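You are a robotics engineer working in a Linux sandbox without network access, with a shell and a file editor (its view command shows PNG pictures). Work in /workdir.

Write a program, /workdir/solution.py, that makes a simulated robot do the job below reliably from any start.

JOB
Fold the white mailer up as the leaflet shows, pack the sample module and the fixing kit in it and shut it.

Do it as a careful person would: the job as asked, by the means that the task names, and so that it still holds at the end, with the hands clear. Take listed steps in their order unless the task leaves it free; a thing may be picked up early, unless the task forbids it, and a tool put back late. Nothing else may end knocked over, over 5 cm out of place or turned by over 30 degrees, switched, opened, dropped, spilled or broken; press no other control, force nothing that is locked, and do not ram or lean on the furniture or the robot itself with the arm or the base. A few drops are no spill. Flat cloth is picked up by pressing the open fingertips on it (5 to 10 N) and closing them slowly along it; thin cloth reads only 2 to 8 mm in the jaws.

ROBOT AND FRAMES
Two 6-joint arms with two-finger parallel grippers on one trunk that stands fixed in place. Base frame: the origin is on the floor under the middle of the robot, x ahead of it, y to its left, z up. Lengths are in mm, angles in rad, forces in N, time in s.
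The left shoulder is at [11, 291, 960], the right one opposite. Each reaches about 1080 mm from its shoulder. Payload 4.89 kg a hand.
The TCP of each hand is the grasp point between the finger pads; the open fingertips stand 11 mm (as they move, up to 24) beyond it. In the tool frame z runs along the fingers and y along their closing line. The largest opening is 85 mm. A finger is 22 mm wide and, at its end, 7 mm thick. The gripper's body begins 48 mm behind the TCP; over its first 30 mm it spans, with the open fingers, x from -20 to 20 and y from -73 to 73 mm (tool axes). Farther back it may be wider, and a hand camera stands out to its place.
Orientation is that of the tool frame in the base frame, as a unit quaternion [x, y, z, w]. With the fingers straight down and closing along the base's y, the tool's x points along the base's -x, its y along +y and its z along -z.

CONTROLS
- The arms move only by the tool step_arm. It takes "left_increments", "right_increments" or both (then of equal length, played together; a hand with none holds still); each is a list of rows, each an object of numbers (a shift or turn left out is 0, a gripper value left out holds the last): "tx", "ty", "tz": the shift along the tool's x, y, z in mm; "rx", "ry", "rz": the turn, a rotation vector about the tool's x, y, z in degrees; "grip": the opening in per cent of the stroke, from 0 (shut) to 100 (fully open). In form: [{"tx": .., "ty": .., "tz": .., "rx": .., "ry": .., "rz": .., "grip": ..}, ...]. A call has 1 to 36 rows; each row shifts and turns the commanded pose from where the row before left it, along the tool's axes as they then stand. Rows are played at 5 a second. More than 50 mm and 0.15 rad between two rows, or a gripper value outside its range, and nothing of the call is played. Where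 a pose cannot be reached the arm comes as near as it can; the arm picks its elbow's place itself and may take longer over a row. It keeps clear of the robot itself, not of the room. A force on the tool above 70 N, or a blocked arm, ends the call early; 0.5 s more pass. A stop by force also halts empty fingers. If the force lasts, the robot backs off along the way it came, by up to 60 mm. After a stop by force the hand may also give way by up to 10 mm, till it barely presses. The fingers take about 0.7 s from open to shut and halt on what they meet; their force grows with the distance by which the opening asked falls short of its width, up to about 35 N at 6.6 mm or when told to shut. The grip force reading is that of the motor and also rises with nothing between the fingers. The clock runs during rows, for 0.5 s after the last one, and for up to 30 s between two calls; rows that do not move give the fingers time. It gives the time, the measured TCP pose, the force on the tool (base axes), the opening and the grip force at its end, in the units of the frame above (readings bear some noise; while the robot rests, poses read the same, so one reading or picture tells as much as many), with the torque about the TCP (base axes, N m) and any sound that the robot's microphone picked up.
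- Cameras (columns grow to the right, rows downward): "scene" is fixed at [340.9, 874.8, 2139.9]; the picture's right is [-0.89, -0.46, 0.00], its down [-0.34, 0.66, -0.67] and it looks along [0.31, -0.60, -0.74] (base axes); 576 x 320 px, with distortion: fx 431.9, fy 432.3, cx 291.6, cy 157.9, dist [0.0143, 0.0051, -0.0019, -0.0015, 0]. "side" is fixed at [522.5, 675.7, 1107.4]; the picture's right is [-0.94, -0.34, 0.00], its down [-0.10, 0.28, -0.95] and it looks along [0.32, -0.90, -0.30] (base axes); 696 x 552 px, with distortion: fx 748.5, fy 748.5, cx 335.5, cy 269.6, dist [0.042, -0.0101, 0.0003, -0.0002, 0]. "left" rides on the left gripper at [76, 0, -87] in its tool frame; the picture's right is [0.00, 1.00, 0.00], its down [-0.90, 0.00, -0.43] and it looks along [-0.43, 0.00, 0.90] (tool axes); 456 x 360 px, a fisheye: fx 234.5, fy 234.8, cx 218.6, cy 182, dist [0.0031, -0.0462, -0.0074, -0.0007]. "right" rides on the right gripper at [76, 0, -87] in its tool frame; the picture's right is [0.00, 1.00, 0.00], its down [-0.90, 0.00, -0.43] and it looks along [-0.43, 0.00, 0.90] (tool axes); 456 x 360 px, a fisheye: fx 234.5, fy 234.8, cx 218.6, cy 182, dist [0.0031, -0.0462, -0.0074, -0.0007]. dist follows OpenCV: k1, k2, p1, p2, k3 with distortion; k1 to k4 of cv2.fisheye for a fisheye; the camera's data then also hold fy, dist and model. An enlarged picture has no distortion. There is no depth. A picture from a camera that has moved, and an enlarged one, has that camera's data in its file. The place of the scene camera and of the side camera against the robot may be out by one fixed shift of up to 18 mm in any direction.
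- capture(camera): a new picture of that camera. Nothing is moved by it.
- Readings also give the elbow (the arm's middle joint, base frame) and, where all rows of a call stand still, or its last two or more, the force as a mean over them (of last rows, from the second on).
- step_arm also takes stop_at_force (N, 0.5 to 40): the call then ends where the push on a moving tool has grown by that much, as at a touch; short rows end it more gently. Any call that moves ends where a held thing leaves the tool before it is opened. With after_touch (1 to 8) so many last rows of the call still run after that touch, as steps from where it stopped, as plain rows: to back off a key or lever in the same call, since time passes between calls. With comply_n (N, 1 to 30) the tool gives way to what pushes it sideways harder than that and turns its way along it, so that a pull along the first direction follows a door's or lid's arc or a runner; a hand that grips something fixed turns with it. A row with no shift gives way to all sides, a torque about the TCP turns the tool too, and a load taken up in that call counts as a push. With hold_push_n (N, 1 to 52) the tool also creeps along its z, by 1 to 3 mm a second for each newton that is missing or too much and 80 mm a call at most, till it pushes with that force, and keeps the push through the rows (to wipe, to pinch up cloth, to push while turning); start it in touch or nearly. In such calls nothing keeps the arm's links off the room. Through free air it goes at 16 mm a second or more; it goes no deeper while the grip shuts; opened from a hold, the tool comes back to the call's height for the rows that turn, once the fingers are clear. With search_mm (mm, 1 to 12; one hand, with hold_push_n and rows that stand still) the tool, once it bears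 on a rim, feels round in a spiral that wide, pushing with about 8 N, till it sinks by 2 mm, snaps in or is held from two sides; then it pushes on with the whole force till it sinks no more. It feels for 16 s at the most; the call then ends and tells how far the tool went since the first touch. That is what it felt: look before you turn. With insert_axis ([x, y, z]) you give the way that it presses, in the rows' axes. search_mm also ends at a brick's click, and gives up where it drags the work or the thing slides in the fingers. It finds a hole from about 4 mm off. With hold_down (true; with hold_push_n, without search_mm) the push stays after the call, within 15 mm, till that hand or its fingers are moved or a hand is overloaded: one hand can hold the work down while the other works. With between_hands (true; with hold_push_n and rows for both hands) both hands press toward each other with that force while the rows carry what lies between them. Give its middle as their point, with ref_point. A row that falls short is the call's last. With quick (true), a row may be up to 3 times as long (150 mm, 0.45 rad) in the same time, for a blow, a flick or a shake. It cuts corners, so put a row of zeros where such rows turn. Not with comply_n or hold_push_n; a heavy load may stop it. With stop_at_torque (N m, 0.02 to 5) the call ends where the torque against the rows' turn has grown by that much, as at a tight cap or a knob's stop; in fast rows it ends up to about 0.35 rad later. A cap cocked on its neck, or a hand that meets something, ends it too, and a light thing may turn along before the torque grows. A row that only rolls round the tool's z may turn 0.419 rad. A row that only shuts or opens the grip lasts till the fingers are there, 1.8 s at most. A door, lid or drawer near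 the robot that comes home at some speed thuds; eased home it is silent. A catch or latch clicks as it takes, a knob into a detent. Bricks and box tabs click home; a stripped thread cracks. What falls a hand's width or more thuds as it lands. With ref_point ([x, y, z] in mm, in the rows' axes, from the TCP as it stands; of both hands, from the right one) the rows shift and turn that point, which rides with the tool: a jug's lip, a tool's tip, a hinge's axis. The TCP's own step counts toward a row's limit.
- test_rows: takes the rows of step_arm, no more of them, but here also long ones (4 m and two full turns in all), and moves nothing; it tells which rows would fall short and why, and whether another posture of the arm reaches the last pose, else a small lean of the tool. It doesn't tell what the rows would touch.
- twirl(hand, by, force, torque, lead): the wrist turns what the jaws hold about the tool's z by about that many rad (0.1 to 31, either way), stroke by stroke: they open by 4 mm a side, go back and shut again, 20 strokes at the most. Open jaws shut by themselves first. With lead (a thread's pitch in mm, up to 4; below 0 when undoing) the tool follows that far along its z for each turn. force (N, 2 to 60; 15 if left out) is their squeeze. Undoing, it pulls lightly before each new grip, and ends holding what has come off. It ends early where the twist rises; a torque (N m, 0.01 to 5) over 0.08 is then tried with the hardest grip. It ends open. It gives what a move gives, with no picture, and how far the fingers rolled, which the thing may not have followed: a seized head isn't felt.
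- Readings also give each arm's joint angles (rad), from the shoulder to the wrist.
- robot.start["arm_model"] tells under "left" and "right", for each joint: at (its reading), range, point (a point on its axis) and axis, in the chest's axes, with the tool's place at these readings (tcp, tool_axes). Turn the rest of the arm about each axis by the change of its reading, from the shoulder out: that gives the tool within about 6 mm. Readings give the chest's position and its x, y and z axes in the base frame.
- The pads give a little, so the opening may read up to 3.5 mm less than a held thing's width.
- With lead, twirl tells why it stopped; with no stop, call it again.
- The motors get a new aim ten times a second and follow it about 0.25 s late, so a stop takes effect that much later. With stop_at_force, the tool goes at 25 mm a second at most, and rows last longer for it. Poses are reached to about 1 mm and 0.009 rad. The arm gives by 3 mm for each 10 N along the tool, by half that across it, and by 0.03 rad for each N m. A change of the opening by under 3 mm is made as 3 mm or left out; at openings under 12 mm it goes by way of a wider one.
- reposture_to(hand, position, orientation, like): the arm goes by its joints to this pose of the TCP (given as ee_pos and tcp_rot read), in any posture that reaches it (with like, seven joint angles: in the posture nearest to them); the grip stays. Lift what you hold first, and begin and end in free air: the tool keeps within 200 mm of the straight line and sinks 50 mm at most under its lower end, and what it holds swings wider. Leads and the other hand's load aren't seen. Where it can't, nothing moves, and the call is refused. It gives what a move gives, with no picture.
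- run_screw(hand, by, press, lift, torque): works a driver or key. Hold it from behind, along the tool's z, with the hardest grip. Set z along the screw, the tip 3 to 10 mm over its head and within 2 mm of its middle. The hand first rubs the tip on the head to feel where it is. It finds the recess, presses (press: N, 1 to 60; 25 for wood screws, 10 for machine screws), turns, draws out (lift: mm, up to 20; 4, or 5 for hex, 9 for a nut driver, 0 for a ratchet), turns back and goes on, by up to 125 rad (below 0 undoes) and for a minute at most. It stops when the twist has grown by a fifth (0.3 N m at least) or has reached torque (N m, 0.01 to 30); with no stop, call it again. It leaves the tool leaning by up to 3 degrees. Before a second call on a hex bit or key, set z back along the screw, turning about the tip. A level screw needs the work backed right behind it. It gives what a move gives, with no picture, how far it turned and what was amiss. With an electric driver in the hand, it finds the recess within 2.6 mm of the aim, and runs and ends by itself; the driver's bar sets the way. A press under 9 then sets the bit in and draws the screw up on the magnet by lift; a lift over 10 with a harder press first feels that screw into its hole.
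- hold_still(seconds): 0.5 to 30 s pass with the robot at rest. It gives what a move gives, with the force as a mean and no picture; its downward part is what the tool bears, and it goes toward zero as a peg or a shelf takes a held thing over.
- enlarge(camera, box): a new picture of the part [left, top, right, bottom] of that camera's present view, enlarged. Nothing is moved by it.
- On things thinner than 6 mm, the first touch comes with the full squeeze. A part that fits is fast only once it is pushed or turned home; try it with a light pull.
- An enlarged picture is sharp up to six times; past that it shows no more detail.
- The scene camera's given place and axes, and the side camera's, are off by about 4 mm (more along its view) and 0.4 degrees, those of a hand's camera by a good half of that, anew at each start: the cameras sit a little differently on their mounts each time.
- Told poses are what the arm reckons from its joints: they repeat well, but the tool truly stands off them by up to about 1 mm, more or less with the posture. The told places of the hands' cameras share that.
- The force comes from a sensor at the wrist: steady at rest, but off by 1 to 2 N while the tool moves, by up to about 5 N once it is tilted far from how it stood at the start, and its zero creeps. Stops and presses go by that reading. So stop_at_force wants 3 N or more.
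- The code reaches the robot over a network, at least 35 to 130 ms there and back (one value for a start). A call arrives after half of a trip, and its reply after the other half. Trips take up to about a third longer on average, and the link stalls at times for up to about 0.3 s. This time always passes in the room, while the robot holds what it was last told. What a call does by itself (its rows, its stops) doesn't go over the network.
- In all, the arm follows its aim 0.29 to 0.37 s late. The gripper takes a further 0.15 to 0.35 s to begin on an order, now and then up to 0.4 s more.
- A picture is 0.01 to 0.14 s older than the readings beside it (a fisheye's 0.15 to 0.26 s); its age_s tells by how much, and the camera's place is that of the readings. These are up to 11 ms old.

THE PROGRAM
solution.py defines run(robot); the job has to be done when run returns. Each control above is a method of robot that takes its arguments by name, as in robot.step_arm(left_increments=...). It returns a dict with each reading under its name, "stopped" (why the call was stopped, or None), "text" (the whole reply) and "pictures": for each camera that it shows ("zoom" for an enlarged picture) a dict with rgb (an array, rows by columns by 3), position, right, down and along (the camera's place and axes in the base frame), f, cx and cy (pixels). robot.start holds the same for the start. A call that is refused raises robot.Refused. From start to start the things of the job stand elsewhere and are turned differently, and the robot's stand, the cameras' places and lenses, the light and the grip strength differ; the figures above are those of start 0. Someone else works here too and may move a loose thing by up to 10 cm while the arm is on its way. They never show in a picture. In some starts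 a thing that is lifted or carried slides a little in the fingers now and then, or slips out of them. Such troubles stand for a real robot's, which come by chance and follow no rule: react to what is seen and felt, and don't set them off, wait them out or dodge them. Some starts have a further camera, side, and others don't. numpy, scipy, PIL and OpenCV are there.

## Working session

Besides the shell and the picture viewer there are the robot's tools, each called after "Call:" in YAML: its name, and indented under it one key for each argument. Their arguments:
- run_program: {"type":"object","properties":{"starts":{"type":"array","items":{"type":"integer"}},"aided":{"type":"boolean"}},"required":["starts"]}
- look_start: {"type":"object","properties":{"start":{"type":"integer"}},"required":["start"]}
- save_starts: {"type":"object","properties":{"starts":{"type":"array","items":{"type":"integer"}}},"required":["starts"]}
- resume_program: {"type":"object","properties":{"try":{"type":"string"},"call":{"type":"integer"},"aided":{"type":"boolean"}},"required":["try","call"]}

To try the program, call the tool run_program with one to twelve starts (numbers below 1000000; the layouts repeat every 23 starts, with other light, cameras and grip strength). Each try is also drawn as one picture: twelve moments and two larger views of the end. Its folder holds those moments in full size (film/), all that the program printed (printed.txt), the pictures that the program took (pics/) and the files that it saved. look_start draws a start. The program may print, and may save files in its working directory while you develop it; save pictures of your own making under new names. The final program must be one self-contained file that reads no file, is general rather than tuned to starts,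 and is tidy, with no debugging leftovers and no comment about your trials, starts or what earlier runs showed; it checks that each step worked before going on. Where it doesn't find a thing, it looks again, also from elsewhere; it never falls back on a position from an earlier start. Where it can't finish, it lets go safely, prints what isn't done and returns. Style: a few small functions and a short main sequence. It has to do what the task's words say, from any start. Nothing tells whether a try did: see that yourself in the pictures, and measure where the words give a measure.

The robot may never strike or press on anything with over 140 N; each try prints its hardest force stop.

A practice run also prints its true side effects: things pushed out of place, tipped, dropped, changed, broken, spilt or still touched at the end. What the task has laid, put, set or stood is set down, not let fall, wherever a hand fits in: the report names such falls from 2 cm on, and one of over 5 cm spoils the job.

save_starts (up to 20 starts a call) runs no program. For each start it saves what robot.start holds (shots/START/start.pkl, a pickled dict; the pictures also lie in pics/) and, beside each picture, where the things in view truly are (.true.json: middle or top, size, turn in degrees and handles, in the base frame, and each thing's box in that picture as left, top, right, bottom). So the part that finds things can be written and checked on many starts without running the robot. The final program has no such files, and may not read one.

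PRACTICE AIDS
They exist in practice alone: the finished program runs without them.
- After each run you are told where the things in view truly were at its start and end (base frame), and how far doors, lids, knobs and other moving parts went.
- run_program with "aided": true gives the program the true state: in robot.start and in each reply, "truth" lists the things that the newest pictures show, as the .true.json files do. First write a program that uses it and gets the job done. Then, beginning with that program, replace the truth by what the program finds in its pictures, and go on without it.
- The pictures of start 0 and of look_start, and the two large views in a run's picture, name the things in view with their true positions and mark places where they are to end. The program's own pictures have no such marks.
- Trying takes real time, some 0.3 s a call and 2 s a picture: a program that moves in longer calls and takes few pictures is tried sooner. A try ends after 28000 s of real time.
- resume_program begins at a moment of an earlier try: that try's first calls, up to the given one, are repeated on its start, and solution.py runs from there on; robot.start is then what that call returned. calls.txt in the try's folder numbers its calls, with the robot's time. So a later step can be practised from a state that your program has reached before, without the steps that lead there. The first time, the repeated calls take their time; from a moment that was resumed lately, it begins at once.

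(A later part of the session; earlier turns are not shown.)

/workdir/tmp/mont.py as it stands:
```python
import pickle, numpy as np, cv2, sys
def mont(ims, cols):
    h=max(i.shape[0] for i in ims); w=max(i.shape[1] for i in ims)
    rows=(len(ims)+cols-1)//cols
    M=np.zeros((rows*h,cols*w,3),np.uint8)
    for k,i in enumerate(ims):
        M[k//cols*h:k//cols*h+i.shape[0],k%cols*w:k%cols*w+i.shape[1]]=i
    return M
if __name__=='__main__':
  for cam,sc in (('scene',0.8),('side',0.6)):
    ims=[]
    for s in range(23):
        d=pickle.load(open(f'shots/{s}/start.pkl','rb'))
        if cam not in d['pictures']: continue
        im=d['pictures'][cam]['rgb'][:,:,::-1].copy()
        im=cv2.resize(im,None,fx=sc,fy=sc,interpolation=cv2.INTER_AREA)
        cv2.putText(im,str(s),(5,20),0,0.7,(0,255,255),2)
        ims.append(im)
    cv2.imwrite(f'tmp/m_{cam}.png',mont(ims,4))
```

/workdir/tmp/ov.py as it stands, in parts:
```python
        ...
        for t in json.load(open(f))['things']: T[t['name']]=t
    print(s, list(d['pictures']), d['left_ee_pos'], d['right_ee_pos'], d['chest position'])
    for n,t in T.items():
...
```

View /workdir/tmp/m_scene.png

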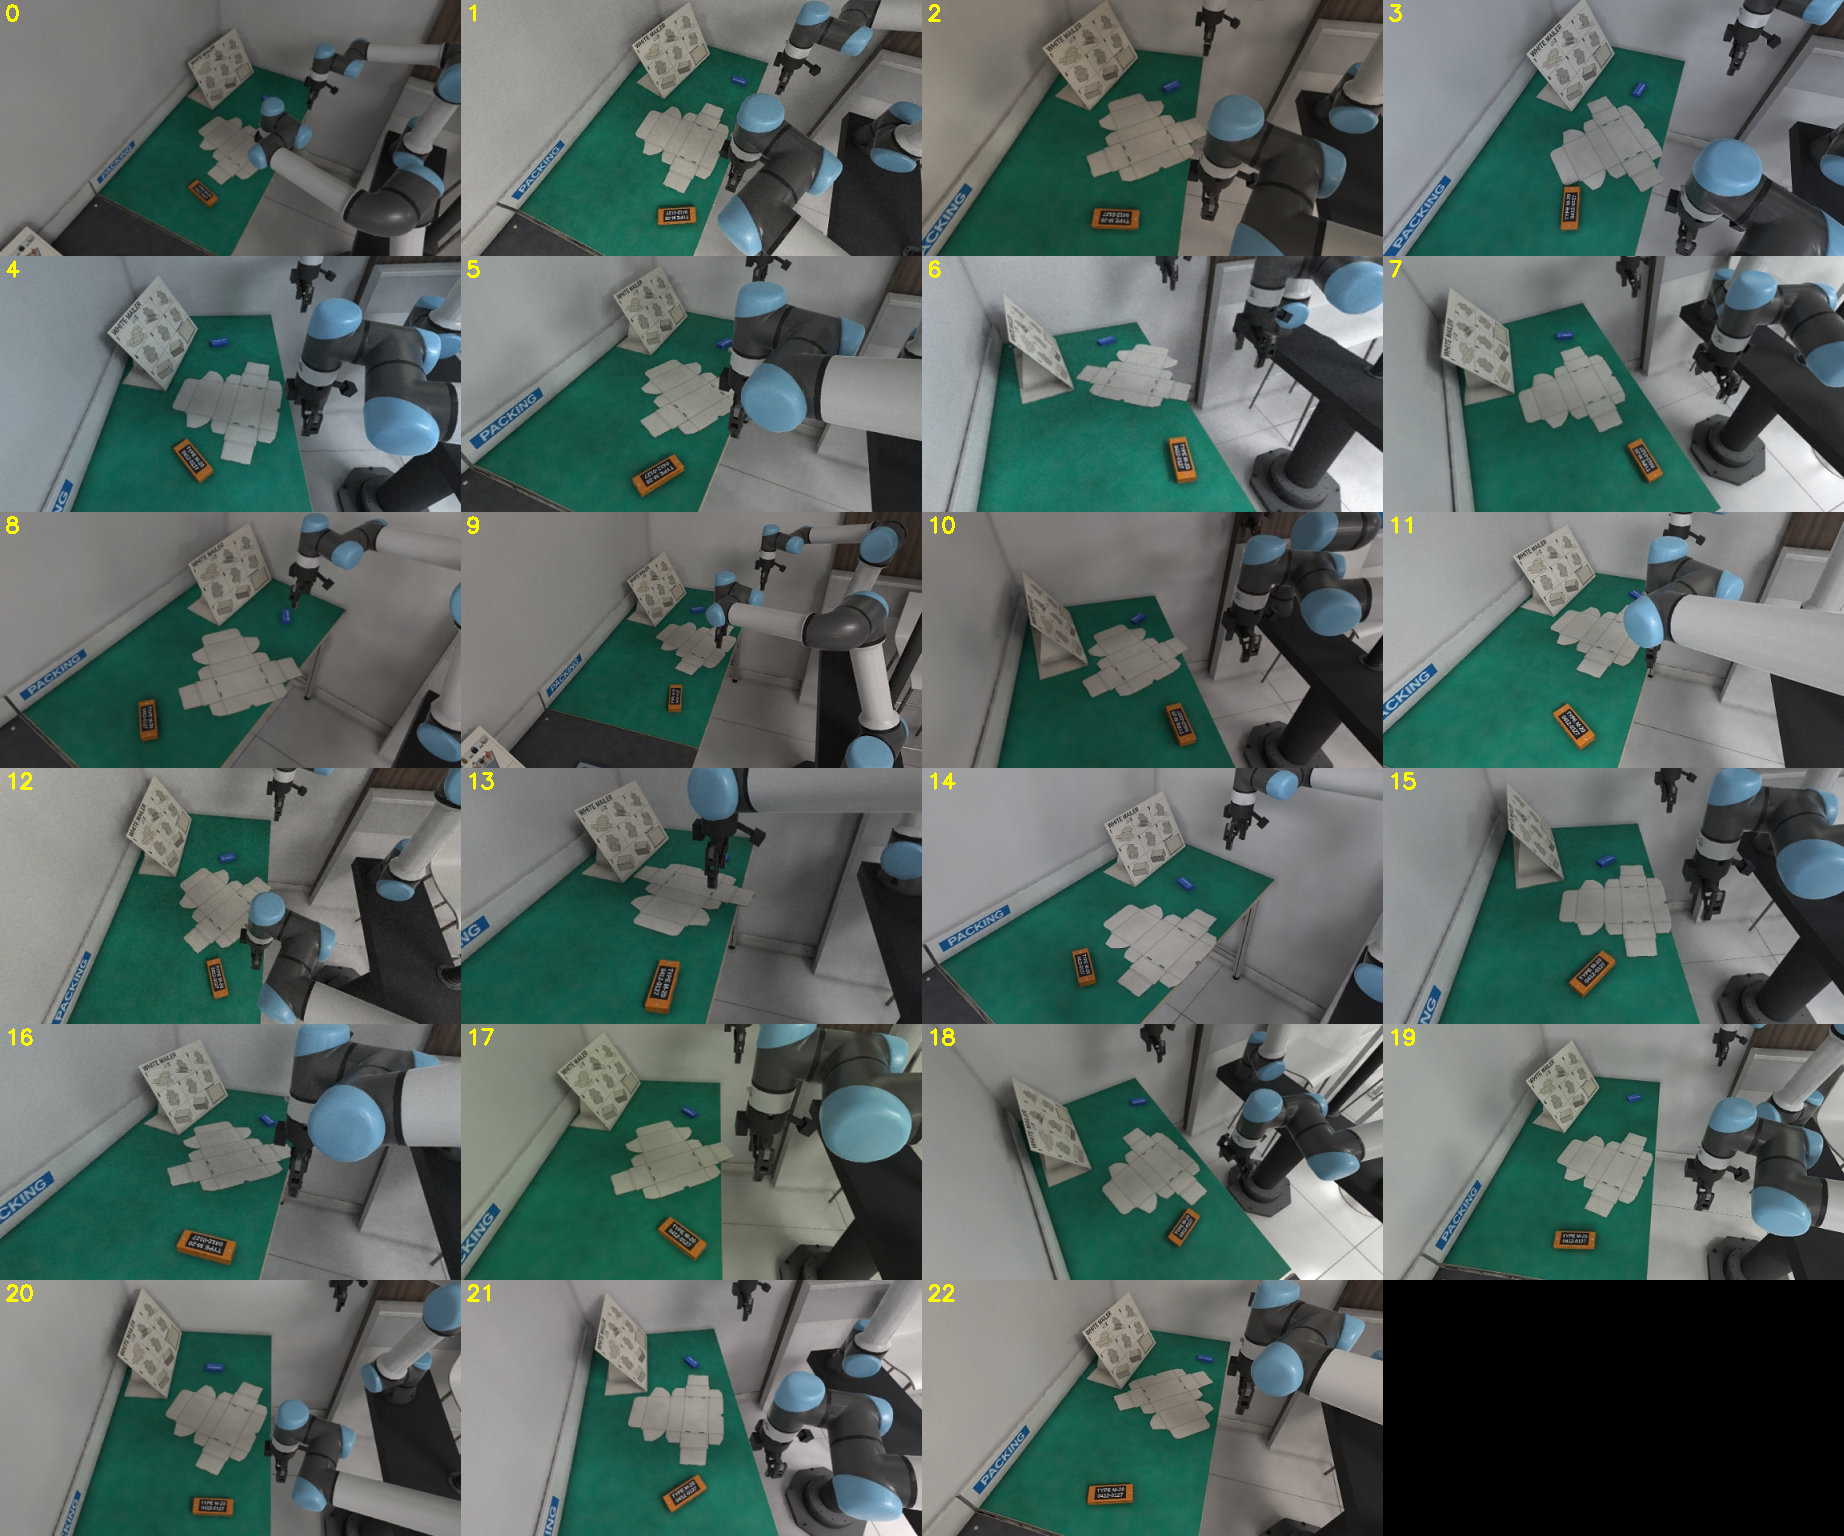

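View /workdir/tmp/m_side.png

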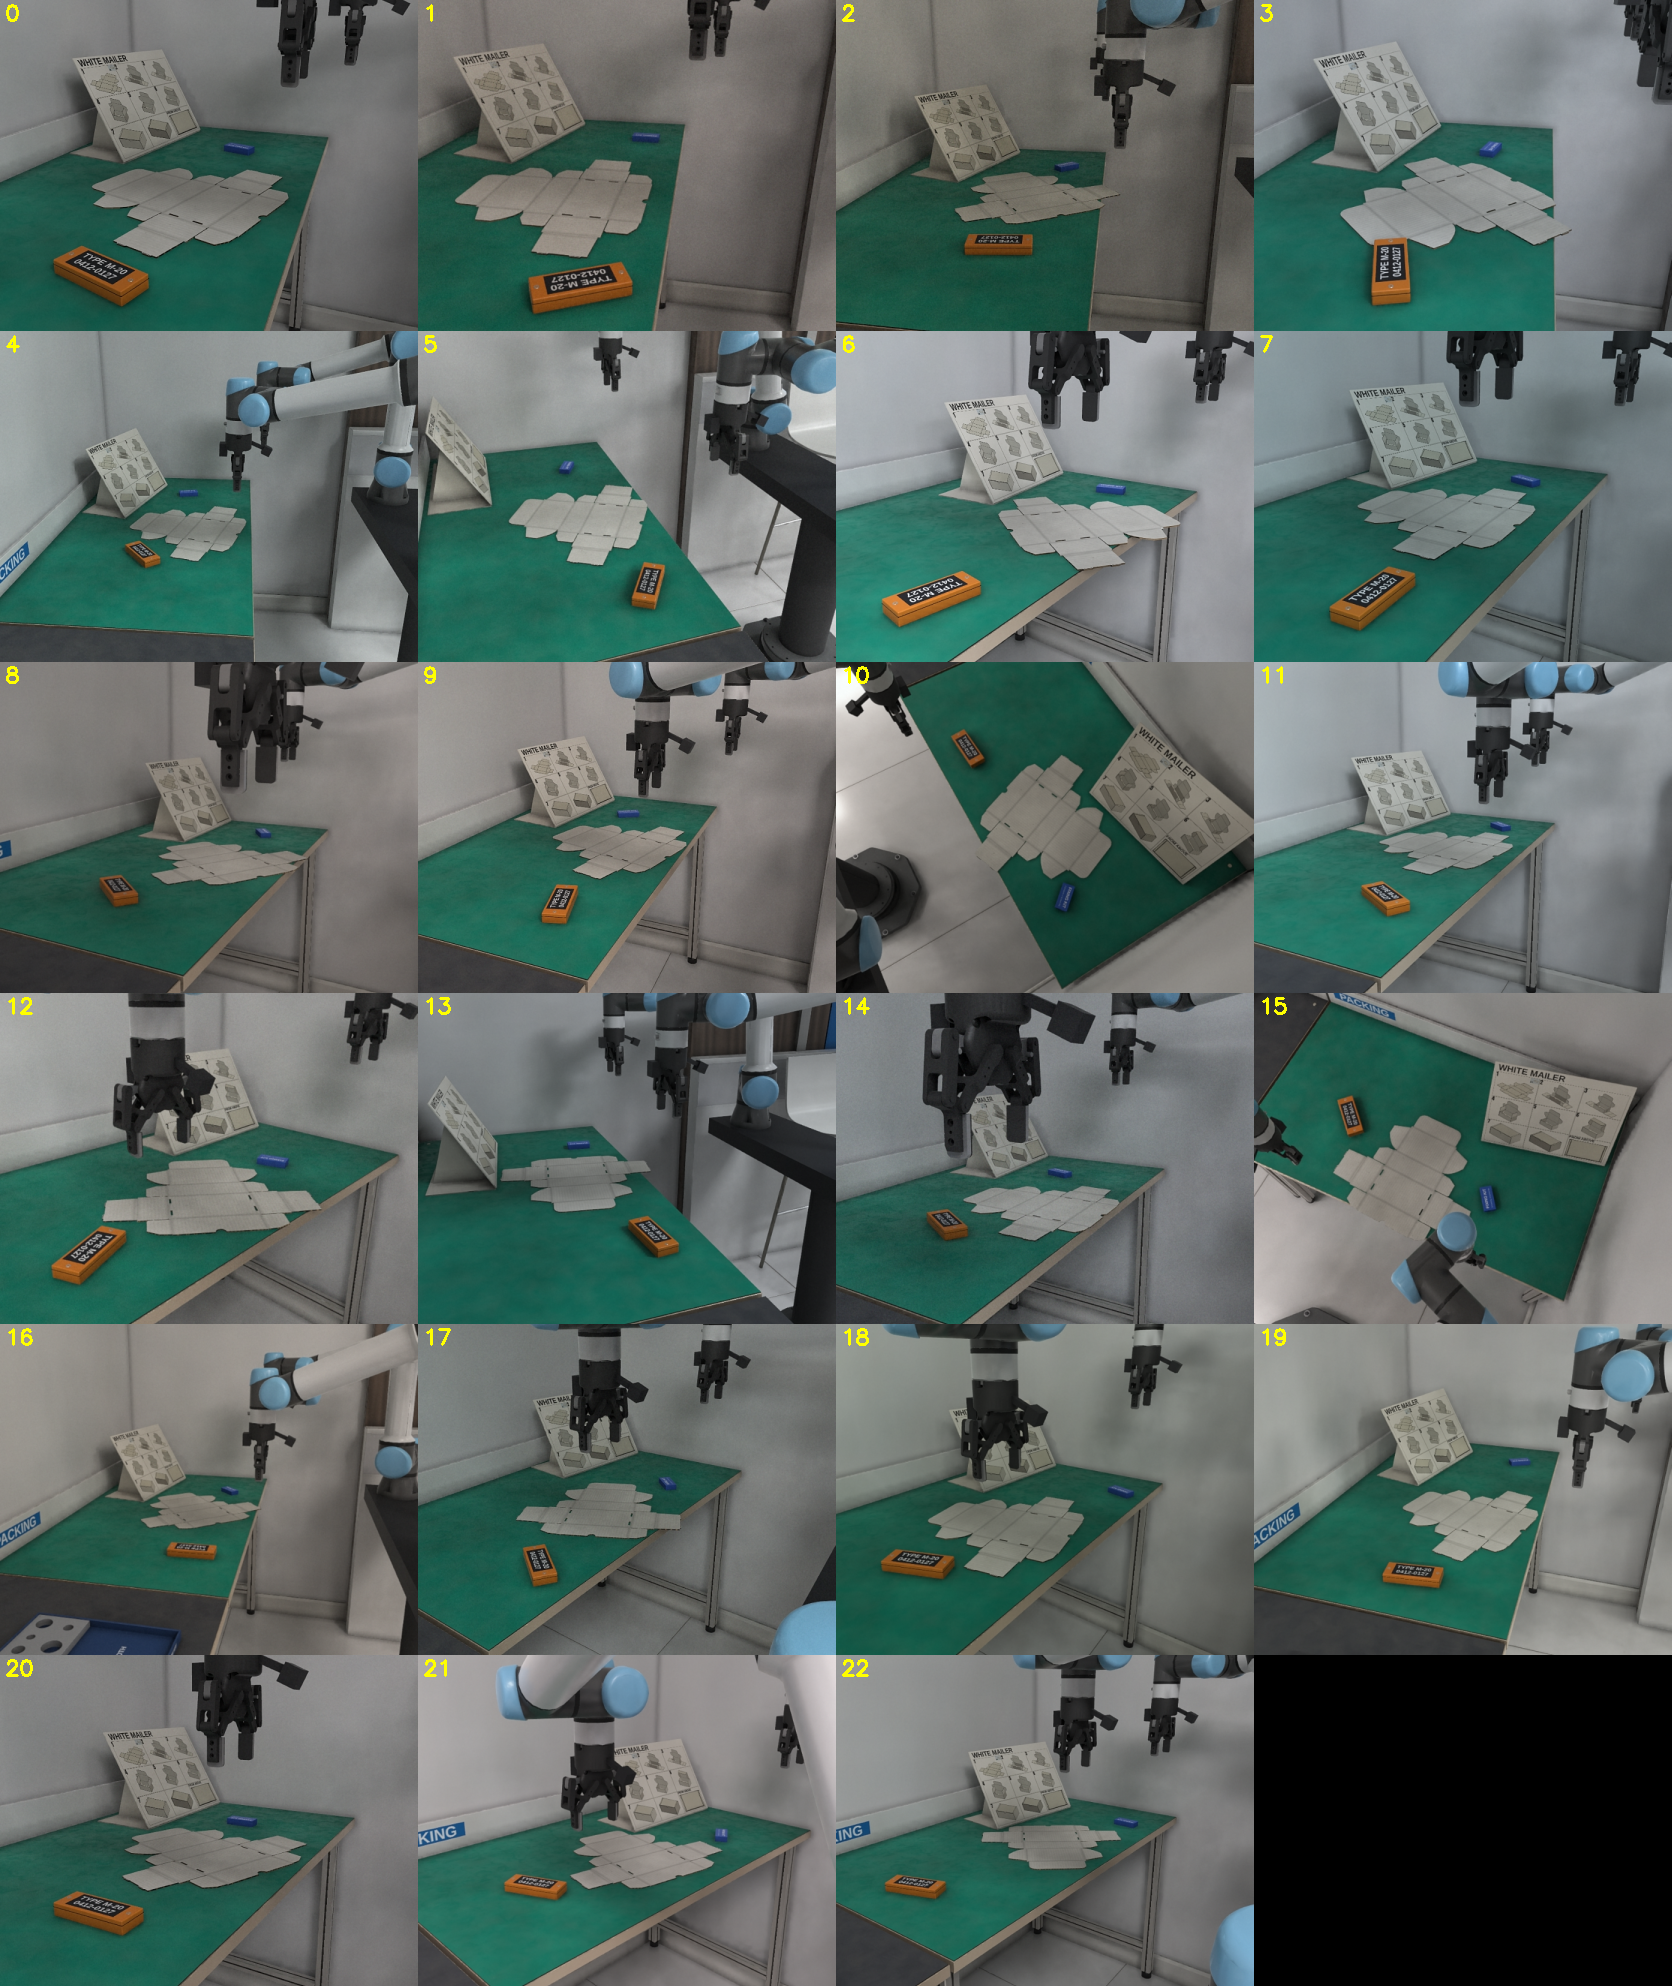

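```bash
cd /workdir; cat > solution.py <<'E'
import numpy as np, cv2, pickle
def run(robot):
    p=robot.start['pictures']['side']
    print(p['rgb'].shape)
    out={}
    for i,b in enumerate([[370,90,650,300],[380,100,520,200],[500,110,650,220],[370,170,510,270],[480,190,620,290],[120,160,460,470],[130,280,300,430],[230,160,400,310],[250,320,400,470]]):
        r=robot.enlarge(camera='side',box=b)
        out[i]=r['pictures']['zoom']
        print(r['text'])
    pickle.dump(out,open('zooms.pkl','wb'))
    print(robot.start['truth'])
E
```

```text
(no output)
```

Call:
run_program:
  starts: [15]
  aided: true

```text
start 15: the program ran to its end; ended at 1 s after 9 calls; force stops 0; side effects: none; picture: runs/003_start15/film.png
truly, at the start (base frame, mm): white mailer middle [694.0, -191.0, 741.0], turned -94.0 degrees; sample module middle [867.0, 90.0, 752.0], turned -136.0 degrees; white mailer inside top [698.0, -192.0, 743.0], turned -94.0 degrees; fixing kit middle [787.0, -461.0, 749.0], turned 34.0 degrees; white mailer right inner wall middle [681.0, -393.0, 741.0], turned to 0.0 degrees (shut 90.0, open 0.0); white mailer right front ear middle [602.0, -304.0, 741.0], turned to -0.0 degrees (shut 90.0, open 0.0); white mailer left inner wall middle [708.0, 10.0, 741.0], turned to 0.0 degrees (shut 90.0, open 0.0); white mailer right wall top middle [683.0, -358.0, 741.0], turned to 0.0 degrees (shut 90.0, open 0.0); white mailer left front ear middle [617.0, -67.0, 741.0], turned to -0.0 degrees (shut 90.0, open 0.0); white mailer left wall top middle [706.0, -25.0, 741.0], turned to 0.0 degrees (shut 90.0, open 0.0); white mailer right outer wall middle [686.0, -322.0, 741.0], turned to -0.0 degrees (shut 90.0, open 0.0);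 white mailer left outer wall middle [703.0, -61.0, 741.0], turned to -0.0 degrees (shut 90.0, open 0.0); white mailer right back ear middle [771.0, -316.0, 741.0], turned to 0.0 degrees (shut 90.0, open 0.0); white mailer left back ear middle [787.0, -79.0, 741.0], turned to 0.0 degrees (shut 90.0, open 0.0); white mailer front wall middle [608.0, -186.0, 741.0], turned to -0.0 degrees (shut 90.0, open 0.0); white mailer left lid wing middle [873.0, -92.0, 741.0], turned to 0.0 degrees (shut 90.0, open 0.0)
truly, at the end (base frame, mm): white mailer middle [694.0, -191.0, 741.0], turned -94.0 degrees; sample module middle [867.0, 90.0, 752.0], turned -136.0 degrees; white mailer inside top [698.0, -192.0, 743.0], turned -94.0 degrees; fixing kit middle [787.0, -461.0, 749.0], turned 34.0 degrees; white mailer right inner wall middle [681.0, -393.0, 741.0], turned to 0.0 degrees (shut 90.0, open 0.0); white mailer right front ear middle [602.0, -304.0, 741.0], turned to -0.0 degrees (shut 90.0, open 0.0); white mailer left inner wall middle [708.0, 10.0, 741.0], turned to 0.0 degrees (shut 90.0, open 0.0); white mailer right wall top middle [683.0, -358.0, 741.0], turned to 0.0 degrees (shut 90.0, open 0.0); white mailer left front ear middle [617.0, -67.0, 741.0], turned to -0.0 degrees (shut 90.0, open 0.0); white mailer left wall top middle [706.0, -25.0, 741.0], turned to 0.0 degrees (shut 90.0, open 0.0); white mailer right outer wall middle [686.0, -322.0, 741.0], turned to -0.0 degrees (shut 90.0, open 0.0); white mailer left outer wall middle [703.0, -61.0, 741.0], turned to -0.0 degrees (shut 90.0, open 0.0); white mailer right back ear middle [771.0, -316.0, 741.0], turned to 0.0 degrees (shut 90.0, open 0.0); white mailer left back ear middle [787.0, -79.0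, 741.0], turned to 0.0 degrees (shut 90.0, open 0.0); white mailer front wall middle [608.0, -186.0, 741.0], turned to -0.0 degrees (shut 90.0, open 0.0); white mailer left lid wing middle [873.0, -92.0, 741.0], turned to 0.0 degrees (shut 90.0, open 0.0)
truly, parts that move: white mailer right inner wall turns from 90 (shut) to 0 (open) degrees: 0 at the start, 0 to 0 on the way, 0 at the end; white mailer right front ear turns from 90 (shut) to 0 (open) degrees: -0 at the start, -0 to -0 on the way, -0 at the end; white mailer left inner wall turns from 90 (shut) to 0 (open) degrees: 0 at the start, 0 to 0 on the way, 0 at the end; white mailer right wall top turns from 90 (shut) to 0 (open) degrees: 0 at the start, 0 to 0 on the way, 0 at the end; white mailer left front ear turns from 90 (shut) to 0 (open) degrees: -0 at the start, -0 to -0 on the way, -0 at the end; white mailer left wall top turns from 90 (shut) to 0 (open) degrees: 0 at the start, 0 to 0 on the way, 0 at the end; white mailer right outer wall turns from 90 (shut) to 0 (open) degrees: -0 at the start, -0 to -0 on the way, -0 at the end; white mailer left outer wall turns from 90 (shut) to 0 (open) degrees: -0 at the start, -0 to -0 on the way, -0 at the end
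', 'centre': [681.0, -393.0, 741.0], 'handles': [[679.0, -417.0, 741.0]], 'moves': 'turns', 'axis': [-1.0, 0.07, 0.0], 'pivot': [683.0, -361.0, 741.0], 'now': 0.0, 'shut_open': [90.0, 0.0]}, {'name': 'white mailer right front ear', 'centre': [602.0, -304.0, 741.0], 'handles': [[604.0, -323.0, 741.0]], 'moves': 'turns', 'axis': [-1.0, 0.07, 0.0], 'pivot': [601.0, -280.0, 741.0], 'now': -0.0, 'shut_open': [90.0, 0.0]}, {'name': 'white mailer left inner wall', 'centre': [708.0, 10.0, 741.0], 'handles': [[709.0, 34.0, 741.0]], 'moves': 'turns', 'axis': [1.0, -0.07, 0.0], 'pivot': [706.0, -22.0, 741.0], 'now': 0.0, 'shut_open': [90.0, 0.0]}, {'name': 'white mailer right wall top', 'centre': [683.0, -358.0, 741.0], 'moves': 'turns', 'axis': [-1.0, 0.07, 0.0], 'pivot': [683.0, -354.0, 741.0], 'now': 0.0, 'shut_open': [90.0, 0.0]}, {'name': 'white mailer left front ear', 'centre': [617.0, -67.0, 741.0], 'handles': [[622.0, -49.0, 741.0]], 'moves': 'turns', 'axis': [1.0, -0.07, 0.0], 'pivot': [614.0, -91.0, 741.0], 'now': -0.0, 'shut_open': [90.0, 0.0]}, {'name': 'white mailer left wall top', 'centre': [706.0, -25.0, 741.0], 'moves': 'turns', 'axis': [1.0, -0.07, 0.0], 'pivot': [705.0, -28.0, 741.0], 'now': 0.0, 'shut_open': [90.0, 0.0]}, {'name': 'white mailer right outer wall', 'centre': [686.0, -322.0, 741.0], 'moves': 'turns', 'axis': [-1.0, 0.07, 0.0], 'pivot': [688.0, -289.0, 741.0], 'now': -0.0, 'shut_open': [90.0, 0.0]}, {'name': 'white mailer left outer wall', 'centre': [703.0, -61.0, 741.0], 'moves': 'turns', 'axis': [1.0, -0.07, 0.0], 'pivot': [701.0, -93.0, 741.0], 'now': -0.0, 'shut_open': [90.0, 0.0]}, {'name': 'white mailer right back ear', 'centre': [771.0, -316.0, 741.0], 'handles': [[766.0, -333.0, 741.0]], 'moves': 'turns', 'axis': [-1.0, 0.07, 0.0], 'pivot': [775.0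, -292.0, 741.0], 'now': 0.0, 'shut_open': [90.0, 0.0]}, {'name': 'white mailer left back ear', 'centre': [787.0, -79.0, 741.0], 'handles': [[785.0, -60.0, 741.0]], 'moves': 'turns', 'axis': [1.0, -0.07, 0.0], 'pivot': [788.0, -103.0, 741.0], 'now': 0.0, 'shut_open': [90.0, 0.0]}, {'name': 'white mailer front wall', 'centre': [608.0, -186.0, 741.0], 'moves': 'turns', 'axis': [0.07, 1.0, 0.0], 'pivot': [640.0, -188.0, 741.0], 'now': -0.0, 'shut_open': [90.0, 0.0]}, {'name': 'white mailer left lid wing', 'centre': [873.0, -92.0, 741.0], 'handles': [[885.0, -69.0, 741.0]], 'moves': 'turns', 'axis': [1.0, -0.07, 0.0], 'pivot': [870.0, -116.0, 741.0], 'now': 0.0, 'shut_open': [90.0, 0.0]}]
```

```bash
cd /workdir; ls -R runs/003_start15 | head -60; cat runs/003_start15/calls.txt; head -c 1200 runs/003_start15/printed.txt
```

```text
runs/003_start15:
calls.txt
film
film.png
pics
printed.txt
solution.py
zooms.pkl

runs/003_start15/film:
00_0s.png
01_0s.png
02_0s.png
03_0s.png
04_0s.png
05_0s.png
06_1s.png
07_1s.png
08_1s.png
09_1s.png
10_1s.png
11_1s.png

runs/003_start15/pics:
000_left.json
000_left.png
000_right.json
000_right.png
000_scene.json
000_scene.png
000_side.json
000_side.png
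001_zoom.json
001_zoom.png
002_zoom.json
002_zoom.png
003_zoom.json
003_zoom.png
004_zoom.json
004_zoom.png
005_zoom.json
005_zoom.png
006_zoom.json
006_zoom.png
007_zoom.json
007_zoom.png
008_zoom.json
008_zoom.png
009_zoom.json
009_zoom.png
1 0.1 s enlarge
2 0.1 s enlarge
3 0.2 s enlarge
4 0.3 s enlarge
5 0.3 s enlarge
6 0.4 s enlarge
7 0.5 s enlarge
8 0.6 s enlarge
9 0.7 s enlarge
(552, 696, 3)
2.50 times; it has an f, cx and cy of its own
4.99 times; it has an f, cx and cy of its own
4.69 times; it has an f, cx and cy of its own
4.99 times; it has an f, cx and cy of its own
5.02 times; it has an f, cx and cy of its own
1.78 times; it has an f, cx and cy of its own
3.67 times; it has an f, cx and cy of its own
3.66 times; it has an f, cx and cy of its own
3.68 times; it has an f, cx and cy of its own
[{'name': 'white mailer', 'centre': [694.0, -191.0, 741.0], 'size': [196.0, 108.0, 3.0], 'yaw': -94.0, 'tilt': 0, 'foot_top_z': [740.0, 743.0]}, {'name': 'sample module', 'centre': [867.0, 90.0, 752.0], 'size': [142.0, 54.0, 24.0], 'yaw': -136.0, 'tilt': 0, 'foot_top_z': [740.0, 764.0]}, {'name': 'white mailer inside', 'top': [698.0, -192.0, 743.0], 'size': [152.0, 81.0], 'yaw': -94.0}, {'name': 'fixing kit', 'centre': [787.0, -461.0, 749.0], 'size': [80.0, 38.0, 18.0], 'yaw': 34.0, 'tilt': 0, 'foot_top_z': [740.0, 758.0]}, {'name': 'white mailer right inner wall', 'centre': [681.0, -393.0, 741.0], 'handles': [[679.0, -417.0, 741.0]], 'moves': 'turns', 'axis': [-1.0, 0.07, 0.0], 'pivot': [683.0, -361.0, 741.0], 'now': 0.0, 'shut_open': [90.0, 0.0]}, {'name': 'wh
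```

```bash
cd /workdir; python3 -c "
import sys; sys.path.insert(0,'tmp')
from mont import mont
import cv2
ims=[cv2.imread(f'runs/003_start15/pics/00{i}_zoom.png') for i in (2,3,4,5)]
cv2.imwrite('tmp/a.png',mont(ims,2))
ims=[cv2.imread(f'runs/003_start15/pics/00{i}_zoom.png') for i in (6,7,8,9)]
cv2.imwrite('tmp/b.png',mont(ims,2))
"
```

```text
(no output)
```

View /workdir/tmp/a.png

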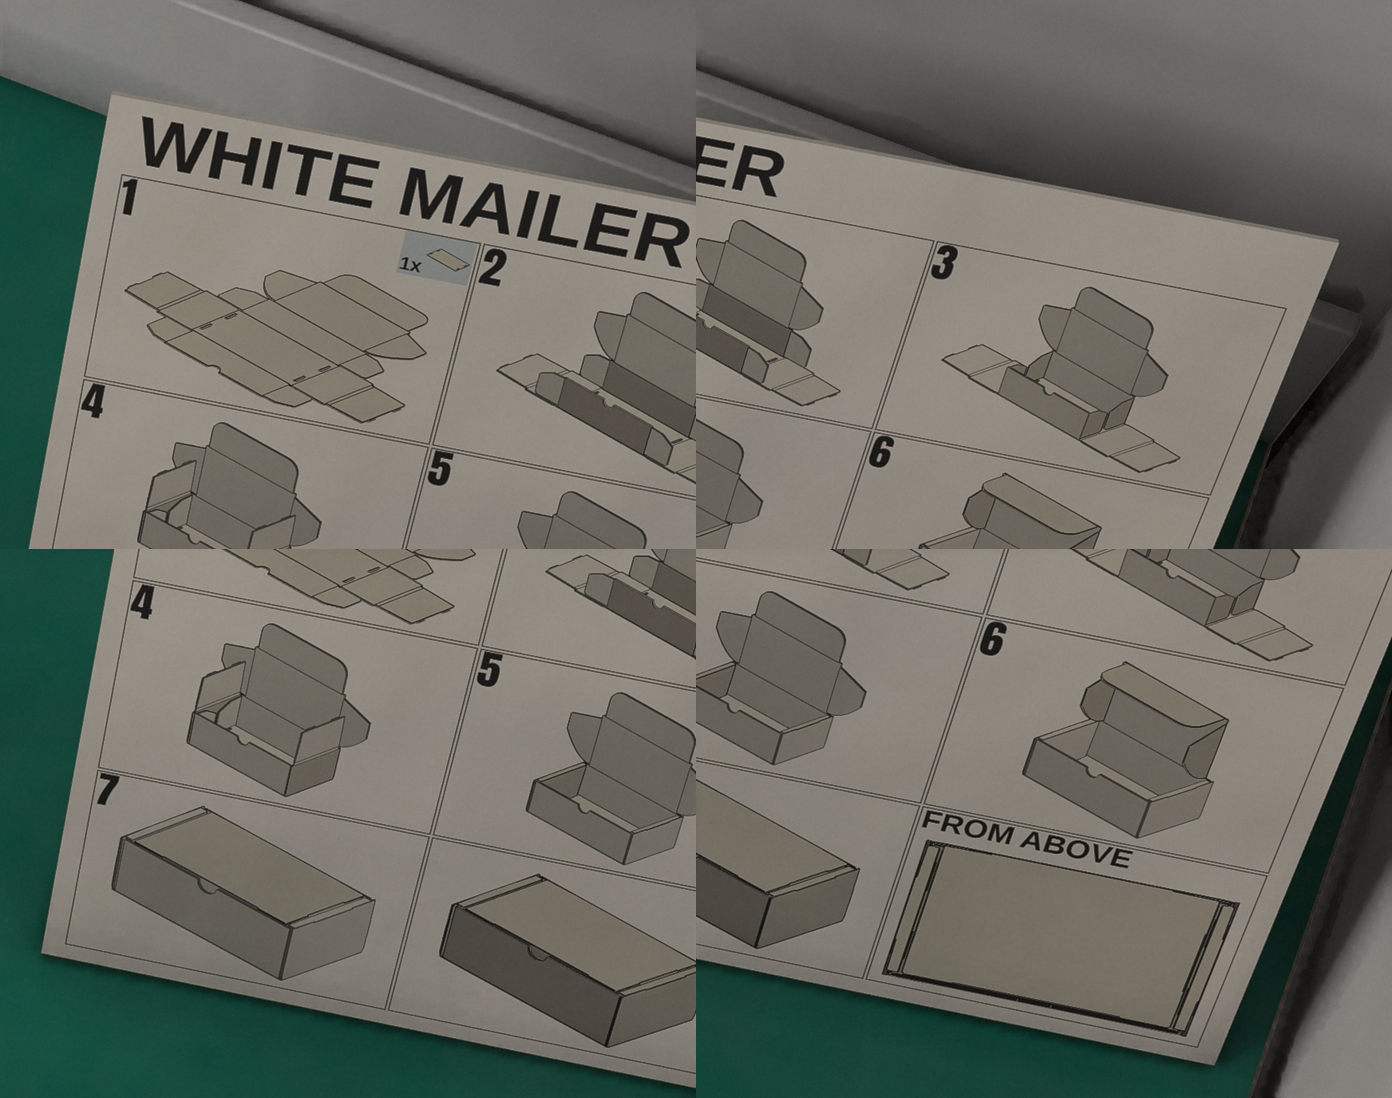

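View /workdir/tmp/b.png

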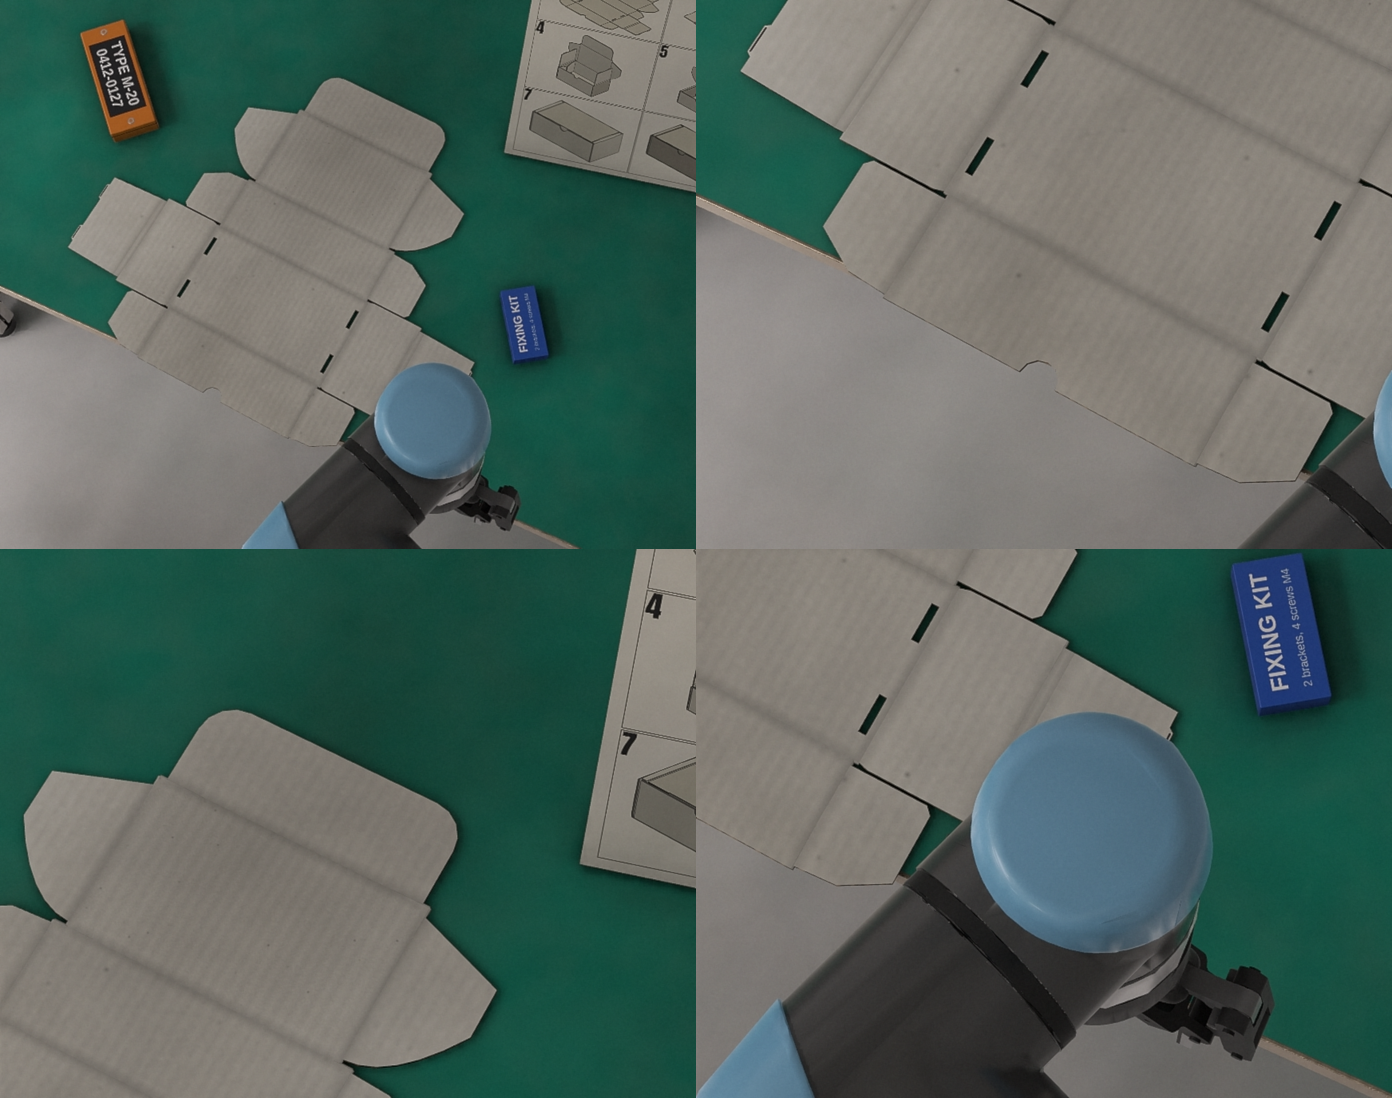

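```bash
cd /workdir; cat > tmp/geo.py <<'E'
import json, glob, numpy as np, collections
acc=collections.defaultdict(list)
cnt=collections.Counter()
for s in range(40):
    T={}
    for f in glob.glob(f'shots/{s}/pics/*.true.json'):
        th=json.load(open(f))['things']; cnt[len(th)]+=1
        for t in th: T[t['name']]=t
    m=T['white mailer']; c=np.array(m['centre'])
    a=T['white mailer right inner wall']['centre'] if 'white mailer right inner wall' in T else None
    b=T['white mailer left inner wall']['centre'] if 'white mailer left inner wall' in T else None
    y=np.radians(m['yaw'])
    if a and b: y=np.arctan2(a[1]-b[1],a[0]-b[0])
    R=np.array([[np.cos(y),-np.sin(y),0],[np.sin(y),np.cos(y),0],[0,0,1]])
    for n,t in T.items():
        if 'pivot' in t:
            acc[n].append(np.r_[(t['centre']-c)@R,(t['pivot']-c)@R,((t['handles'][0]-c)@R if 'handles' in t else np.zeros(3)), t['shut_open']])
        elif 'top' in t: acc[n].append((t['top']-c)@R)
np.set_printoptions(precision=1,suppress=True,linewidth=200)
for n,v in sorted(acc.items()): print(n,len(v),np.mean(v,0))
print(cnt)
E
python3 tmp/geo.py
```

```text
white mailer back wall 16 [-0.  86.7  0.   0.  54.1  0.   0.   0.   0.  90.   0. ]
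white mailer front wall 35 [  0.  -86.4   0.    0.1 -54.1   0.    0.    0.    0.   90.    0. ]
white mailer inside 40 [0. 4. 2.]
white mailer left back ear 17 [-118.9   85.     0.   -94.9   87.1    0.  -136.9   81.1    0.    90.     0. ]
white mailer left front ear 32 [-118.7  -85.3    0.   -94.9  -87.4    0.  -136.8  -81.4    0.    90.     0. ]
white mailer left inner wall 28 [-202.    -0.2    0.  -170.1   -0.1    0.  -226.6   -0.2    0.    90.     0. ]
white mailer left lid wing 7 [-110.9  171.4    0.   -87.   170.1    0.  -135.   181.8    0.    90.     0. ]
white mailer left outer wall 29 [-131.    -0.2    0.   -98.2   -0.     0.     0.     0.     0.    90.     0. ]
white mailer left wall top 28 [-166.9   -0.1    0.  -163.4   -0.1    0.     0.     0.     0.    90.     0. ]
white mailer lid 10 [ -0.1 171.6   0.    0.  119.1   0.    0.    0.    0.   90.    0. ]
white mailer right back ear 24 [118.8  85.2   0.   94.8  87.3   0.  136.8  81.2   0.   90.    0. ]
white mailer right front ear 31 [118.7 -85.    0.   94.9 -87.3   0.  137.  -81.2   0.   90.    0. ]
white mailer right inner wall 28 [202.1  -0.1   0.  170.1   0.    0.  226.2  -0.    0.   90.    0. ]
white mailer right lid wing 18 [110.9 171.4   0.   87.  169.8   0.  134.9 181.6   0.   90.    0. ]
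white mailer right outer wall 28 [130.9   0.1   0.   98.2   0.    0.    0.    0.    0.   90.    0. ]
white mailer right wall top 28 [166.9  -0.    0.  163.2   0.    0.    0.    0.    0.   90.    0. ]
white mailer tuck flap 9 [  0.1 252.9   0.    0.1 223.7   0.    0.1 273.9   0.   90.    0. ]
Counter({16: 48, 15: 24, 12: 20, 11: 16, 14: 16, 9: 16, 13: 8, 10: 4, 6: 4, 8: 4})
```

```bash
cd /workdir; cat shots/1/pics/000_side.json; echo; cat > lib.py <<'E'
import numpy as np, cv2, pickle, time
from scipy.spatial.transform import Rotation as Rot
np.set_printoptions(precision=1, suppress=True, linewidth=160)
HANDS = ('left', 'right')
def unit(v):
    v = np.asarray(v, float); return v / np.linalg.norm(v)
def rot(axis, deg):
    return Rot.from_rotvec(unit(axis) * np.radians(deg)).as_matrix()
def tool(z, y):
    z = unit(z); y = np.asarray(y, float); y = unit(y - z * (y @ z))
    return np.column_stack([np.cross(y, z), y, z])
def project(pic, P):
    P = np.asarray(P, float)
    d = P - pic['position']
    x, y, z = d @ pic['right'], d @ pic['down'], d @ pic['along']
    k = pic.get('dist'); fy = pic.get('fy', pic['f'])
    if pic.get('model') == 'fisheye':
        r = np.hypot(x, y) + 1e-9; t = np.arctan2(r, z)
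        s = t * (1 + k[0]*t**2 + k[1]*t**4 + k[2]*t**6 + k[3]*t**8) / r
        a, b = x * s, y * s
    else:
        a, b = x / z, y / z
        if k is not None:
            r2 = a*a + b*b; s = 1 + k[0]*r2 + k[1]*r2**2 + k[4]*r2**3
            a, b = a*s + 2*k[2]*a*b + k[3]*(r2 + 2*a*a), b*s + k[2]*(r2 + 2*b*b) + 2*k[3]*a*b
    return np.stack([pic['f'] * a + pic['cx'], fy * b + pic['cy']], -1)
class Bot:
    def __init__(s, robot):
        s.r = robot; s.last = robot.start; s.cmd = {}; s.grip = {}; s.n = 0; s.T = {}
        for h in HANDS:
            s.cmd[h] = s.meas(h); s.grip[h] = min(100, s.last[h + '_grip_width'] / .85)
        s.note(robot.start)
    def note(s, r):
        if 'left_ee_pos' in r: s.last = r
        for t in r.get('truth') or []: s.T[t['name'].replace('white mailer ', '')] = dict(t, clock=s.last['clock'])
        return r
    def meas(s, h):
        return np.array(s.last[h + '_ee_pos']), Rot.from_quat(s.last[h + '_tcp_rot']).as_matrix()
    def force(s, h): return np.array(s.last[h + '_ft_force'])
    def call(s, name, **kw):
        s.n += 1; t = time.time()
        r = s.note(getattr(s.r, name)(**kw)); s.dt = time.time() - t
        return r
    def play(s, paths, **kw):
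        """paths: hand -> list of (p, R, grip), one a row"""
        n = max(len(p) for p in paths.values())
        paths = {h: list(p) + [p[-1]] * (n - len(p)) for h, p in paths.items()}
        for i in range(0, n, 36):
            args = {}
            for h, path in paths.items():
                p0, R0 = s.cmd[h]; rows = []
                for p, R, g in path[i:i + 36]:
                    t = R0.T @ (p - p0); w = np.degrees(Rot.from_matrix(R0.T @ R).as_rotvec())
                    row = dict(zip(('tx', 'ty', 'tz', 'rx', 'ry', 'rz'), map(float, np.r_[t, w])))
                    if g is not None: row['grip'] = float(g); s.grip[h] = g
                    rows.append(row); p0, R0 = np.array(p, float), R
                args[h + '_increments'] = rows; s.cmd[h] = (p0, R0)
            r = s.call('step_arm', **args, **kw)
            if r['stopped']:
                for h in paths: s.cmd[h] = s.meas(h)
                print('   stopped:', r['stopped']); break
        return r
    def line(s, h, p=None, R=None, g=None, mm=40, deg=8, start=None, n=1):
        p0, R0 = (start or s.cmd[h])[:2]
        p = p0 if p is None else np.array(p, float); R = R0 if R is None else R
        w = Rot.from_matrix(R0.T @ R).as_rotvec()
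        n = int(max(n, np.ceil(np.linalg.norm(p - p0) / mm), np.ceil(np.degrees(np.linalg.norm(w)) / deg)))
        return [(p0 + (p - p0) * k / n, R0 @ Rot.from_rotvec(w * k / n).as_matrix(), g) for k in range(1, n + 1)]
    def go(s, h, p=None, R=None, g=None, mm=40, deg=8, n=1, **kw):
        return s.play({h: s.line(h, p, R, g, mm, deg, n=n)}, **kw)
    def show(s, h, tag=''):
        p, R = s.meas(h); pc, Rc = s.cmd[h]
        print(f"#{s.n} t={s.last['clock']} {tag} {h} p={p} err={p-pc} rerr={np.degrees(Rot.from_matrix(R@Rc.T).as_rotvec())} F={s.force(h)} w={s.last[h+'_grip_width']} real={s.dt:.1f}")
    def zoom(s, cam, P, rad, pic=None):
        pic = pic or s.r.start['pictures'].get(cam) or s.call('capture', camera=cam)['pictures'][cam]
        H, W = pic['rgb'].shape[:2]
        c = project(pic, P); k = rad * pic['f'] / np.linalg.norm(np.asarray(P) - pic['position'])
        box = [int(max(0, c[0] - k * W / H)), int(max(0, c[1] - k)), int(min(W, c[0] + k * W / H)), int(min(H, c[1] + k))]
        return s.call('enlarge', camera=cam, box=box)['pictures']['zoom']
DOWN = tool([0, 0, -1], [0, 1, 0])
E
cat > mk.sh <<'E'
#!/bin/bash
cd /workdir; cat lib.py "$@" > solution.py; python3 -c "import ast;ast.parse(open('solution.py').read())"
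E
chmod +x mk.sh; mkdir -p exp; cat > exp/e1.py <<'E'
def run(robot):
    b = Bot(robot); out = {}
    side = robot.start['pictures']['side']
    b.play({'left': b.line('left', [560, 350, 1050], DOWN), 'right': b.line('right', [800, -138, 1000], DOWN)})
    b.show('left'); b.show('right'); print(b.last['text'][-600:], list(b.last['pictures']))
    for i,(x,y) in enumerate([(760,-30),(760,-250),(920,-138)]):
        b.go('right', [x, y, 900], rot([0,1,0],25.5)@DOWN); b.show('right')
        out[f'top{i}'] = b.call('enlarge', camera='right', box=[98, 70, 338, 260])['pictures']['zoom']
    P = np.array([760, 0, 830.])
    d = P - side['position']; print(side['position']); d[2] = 0; d = unit(d)
    for name, R in (('x', tool([0,0,-1], np.cross([0,0,1], d))), ('y', tool([0,0,-1], d))):
        if R[1,1] < 0 and name=='x': R = R @ rot([0,0,1],180)
        if name=='y' and R[0,0]>0: R = R @ rot([0,0,1],180)
        for g in (100, 50, 0):
            b.go('right', P, R, g, n=6); b.show('right')
            out[f'{name}{g}'] = (b.zoom('side', P + [0,0,70], 110), b.meas('right'), b.last['right_grip_width'])
            if g == 0: out[f'{name}{g}z'] = (b.zoom('side', P, 45), b.meas('right'), b.last['right_grip_width'])
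    b.go('right', [760, 160-100+60, 800], DOWN)
    b.go('right', [850, 150, 790], DOWN); b.show('right')
    b.go('right', [850, 150, 755], DOWN, mm=2, stop_at_force=4); b.show('right', 'touch'); print(b.last['text'][-500:])
    for i in range(4):
        b.go('right', b.cmd['right'][0] - [0,0,1], n=3); b.show('right', 'press')
    b.go('right', n=3); b.show('right', 'still')
    b.go('right', n=3); b.show('right', 'still')
    b.go('right', [850, 150, 790], DOWN); b.show('right')
    pickle.dump(out, open('out.pkl', 'wb'))
E
./mk.sh exp/e1.py
```

```text
{"position": [552.6, 720.1, 1141.1], "right": [-0.9838, -0.1794, 0.0], "down": [-0.0615, 0.3373, -0.9394], "along": [0.1685, -0.9242, -0.3428], "f": 737.0, "cx": 335.5, "cy": 269.6, "fy": 737.0, "dist": [0.042, -0.0101, 0.0003, -0.0002, 0], "model": "radial", "age_s": 0.038}
```

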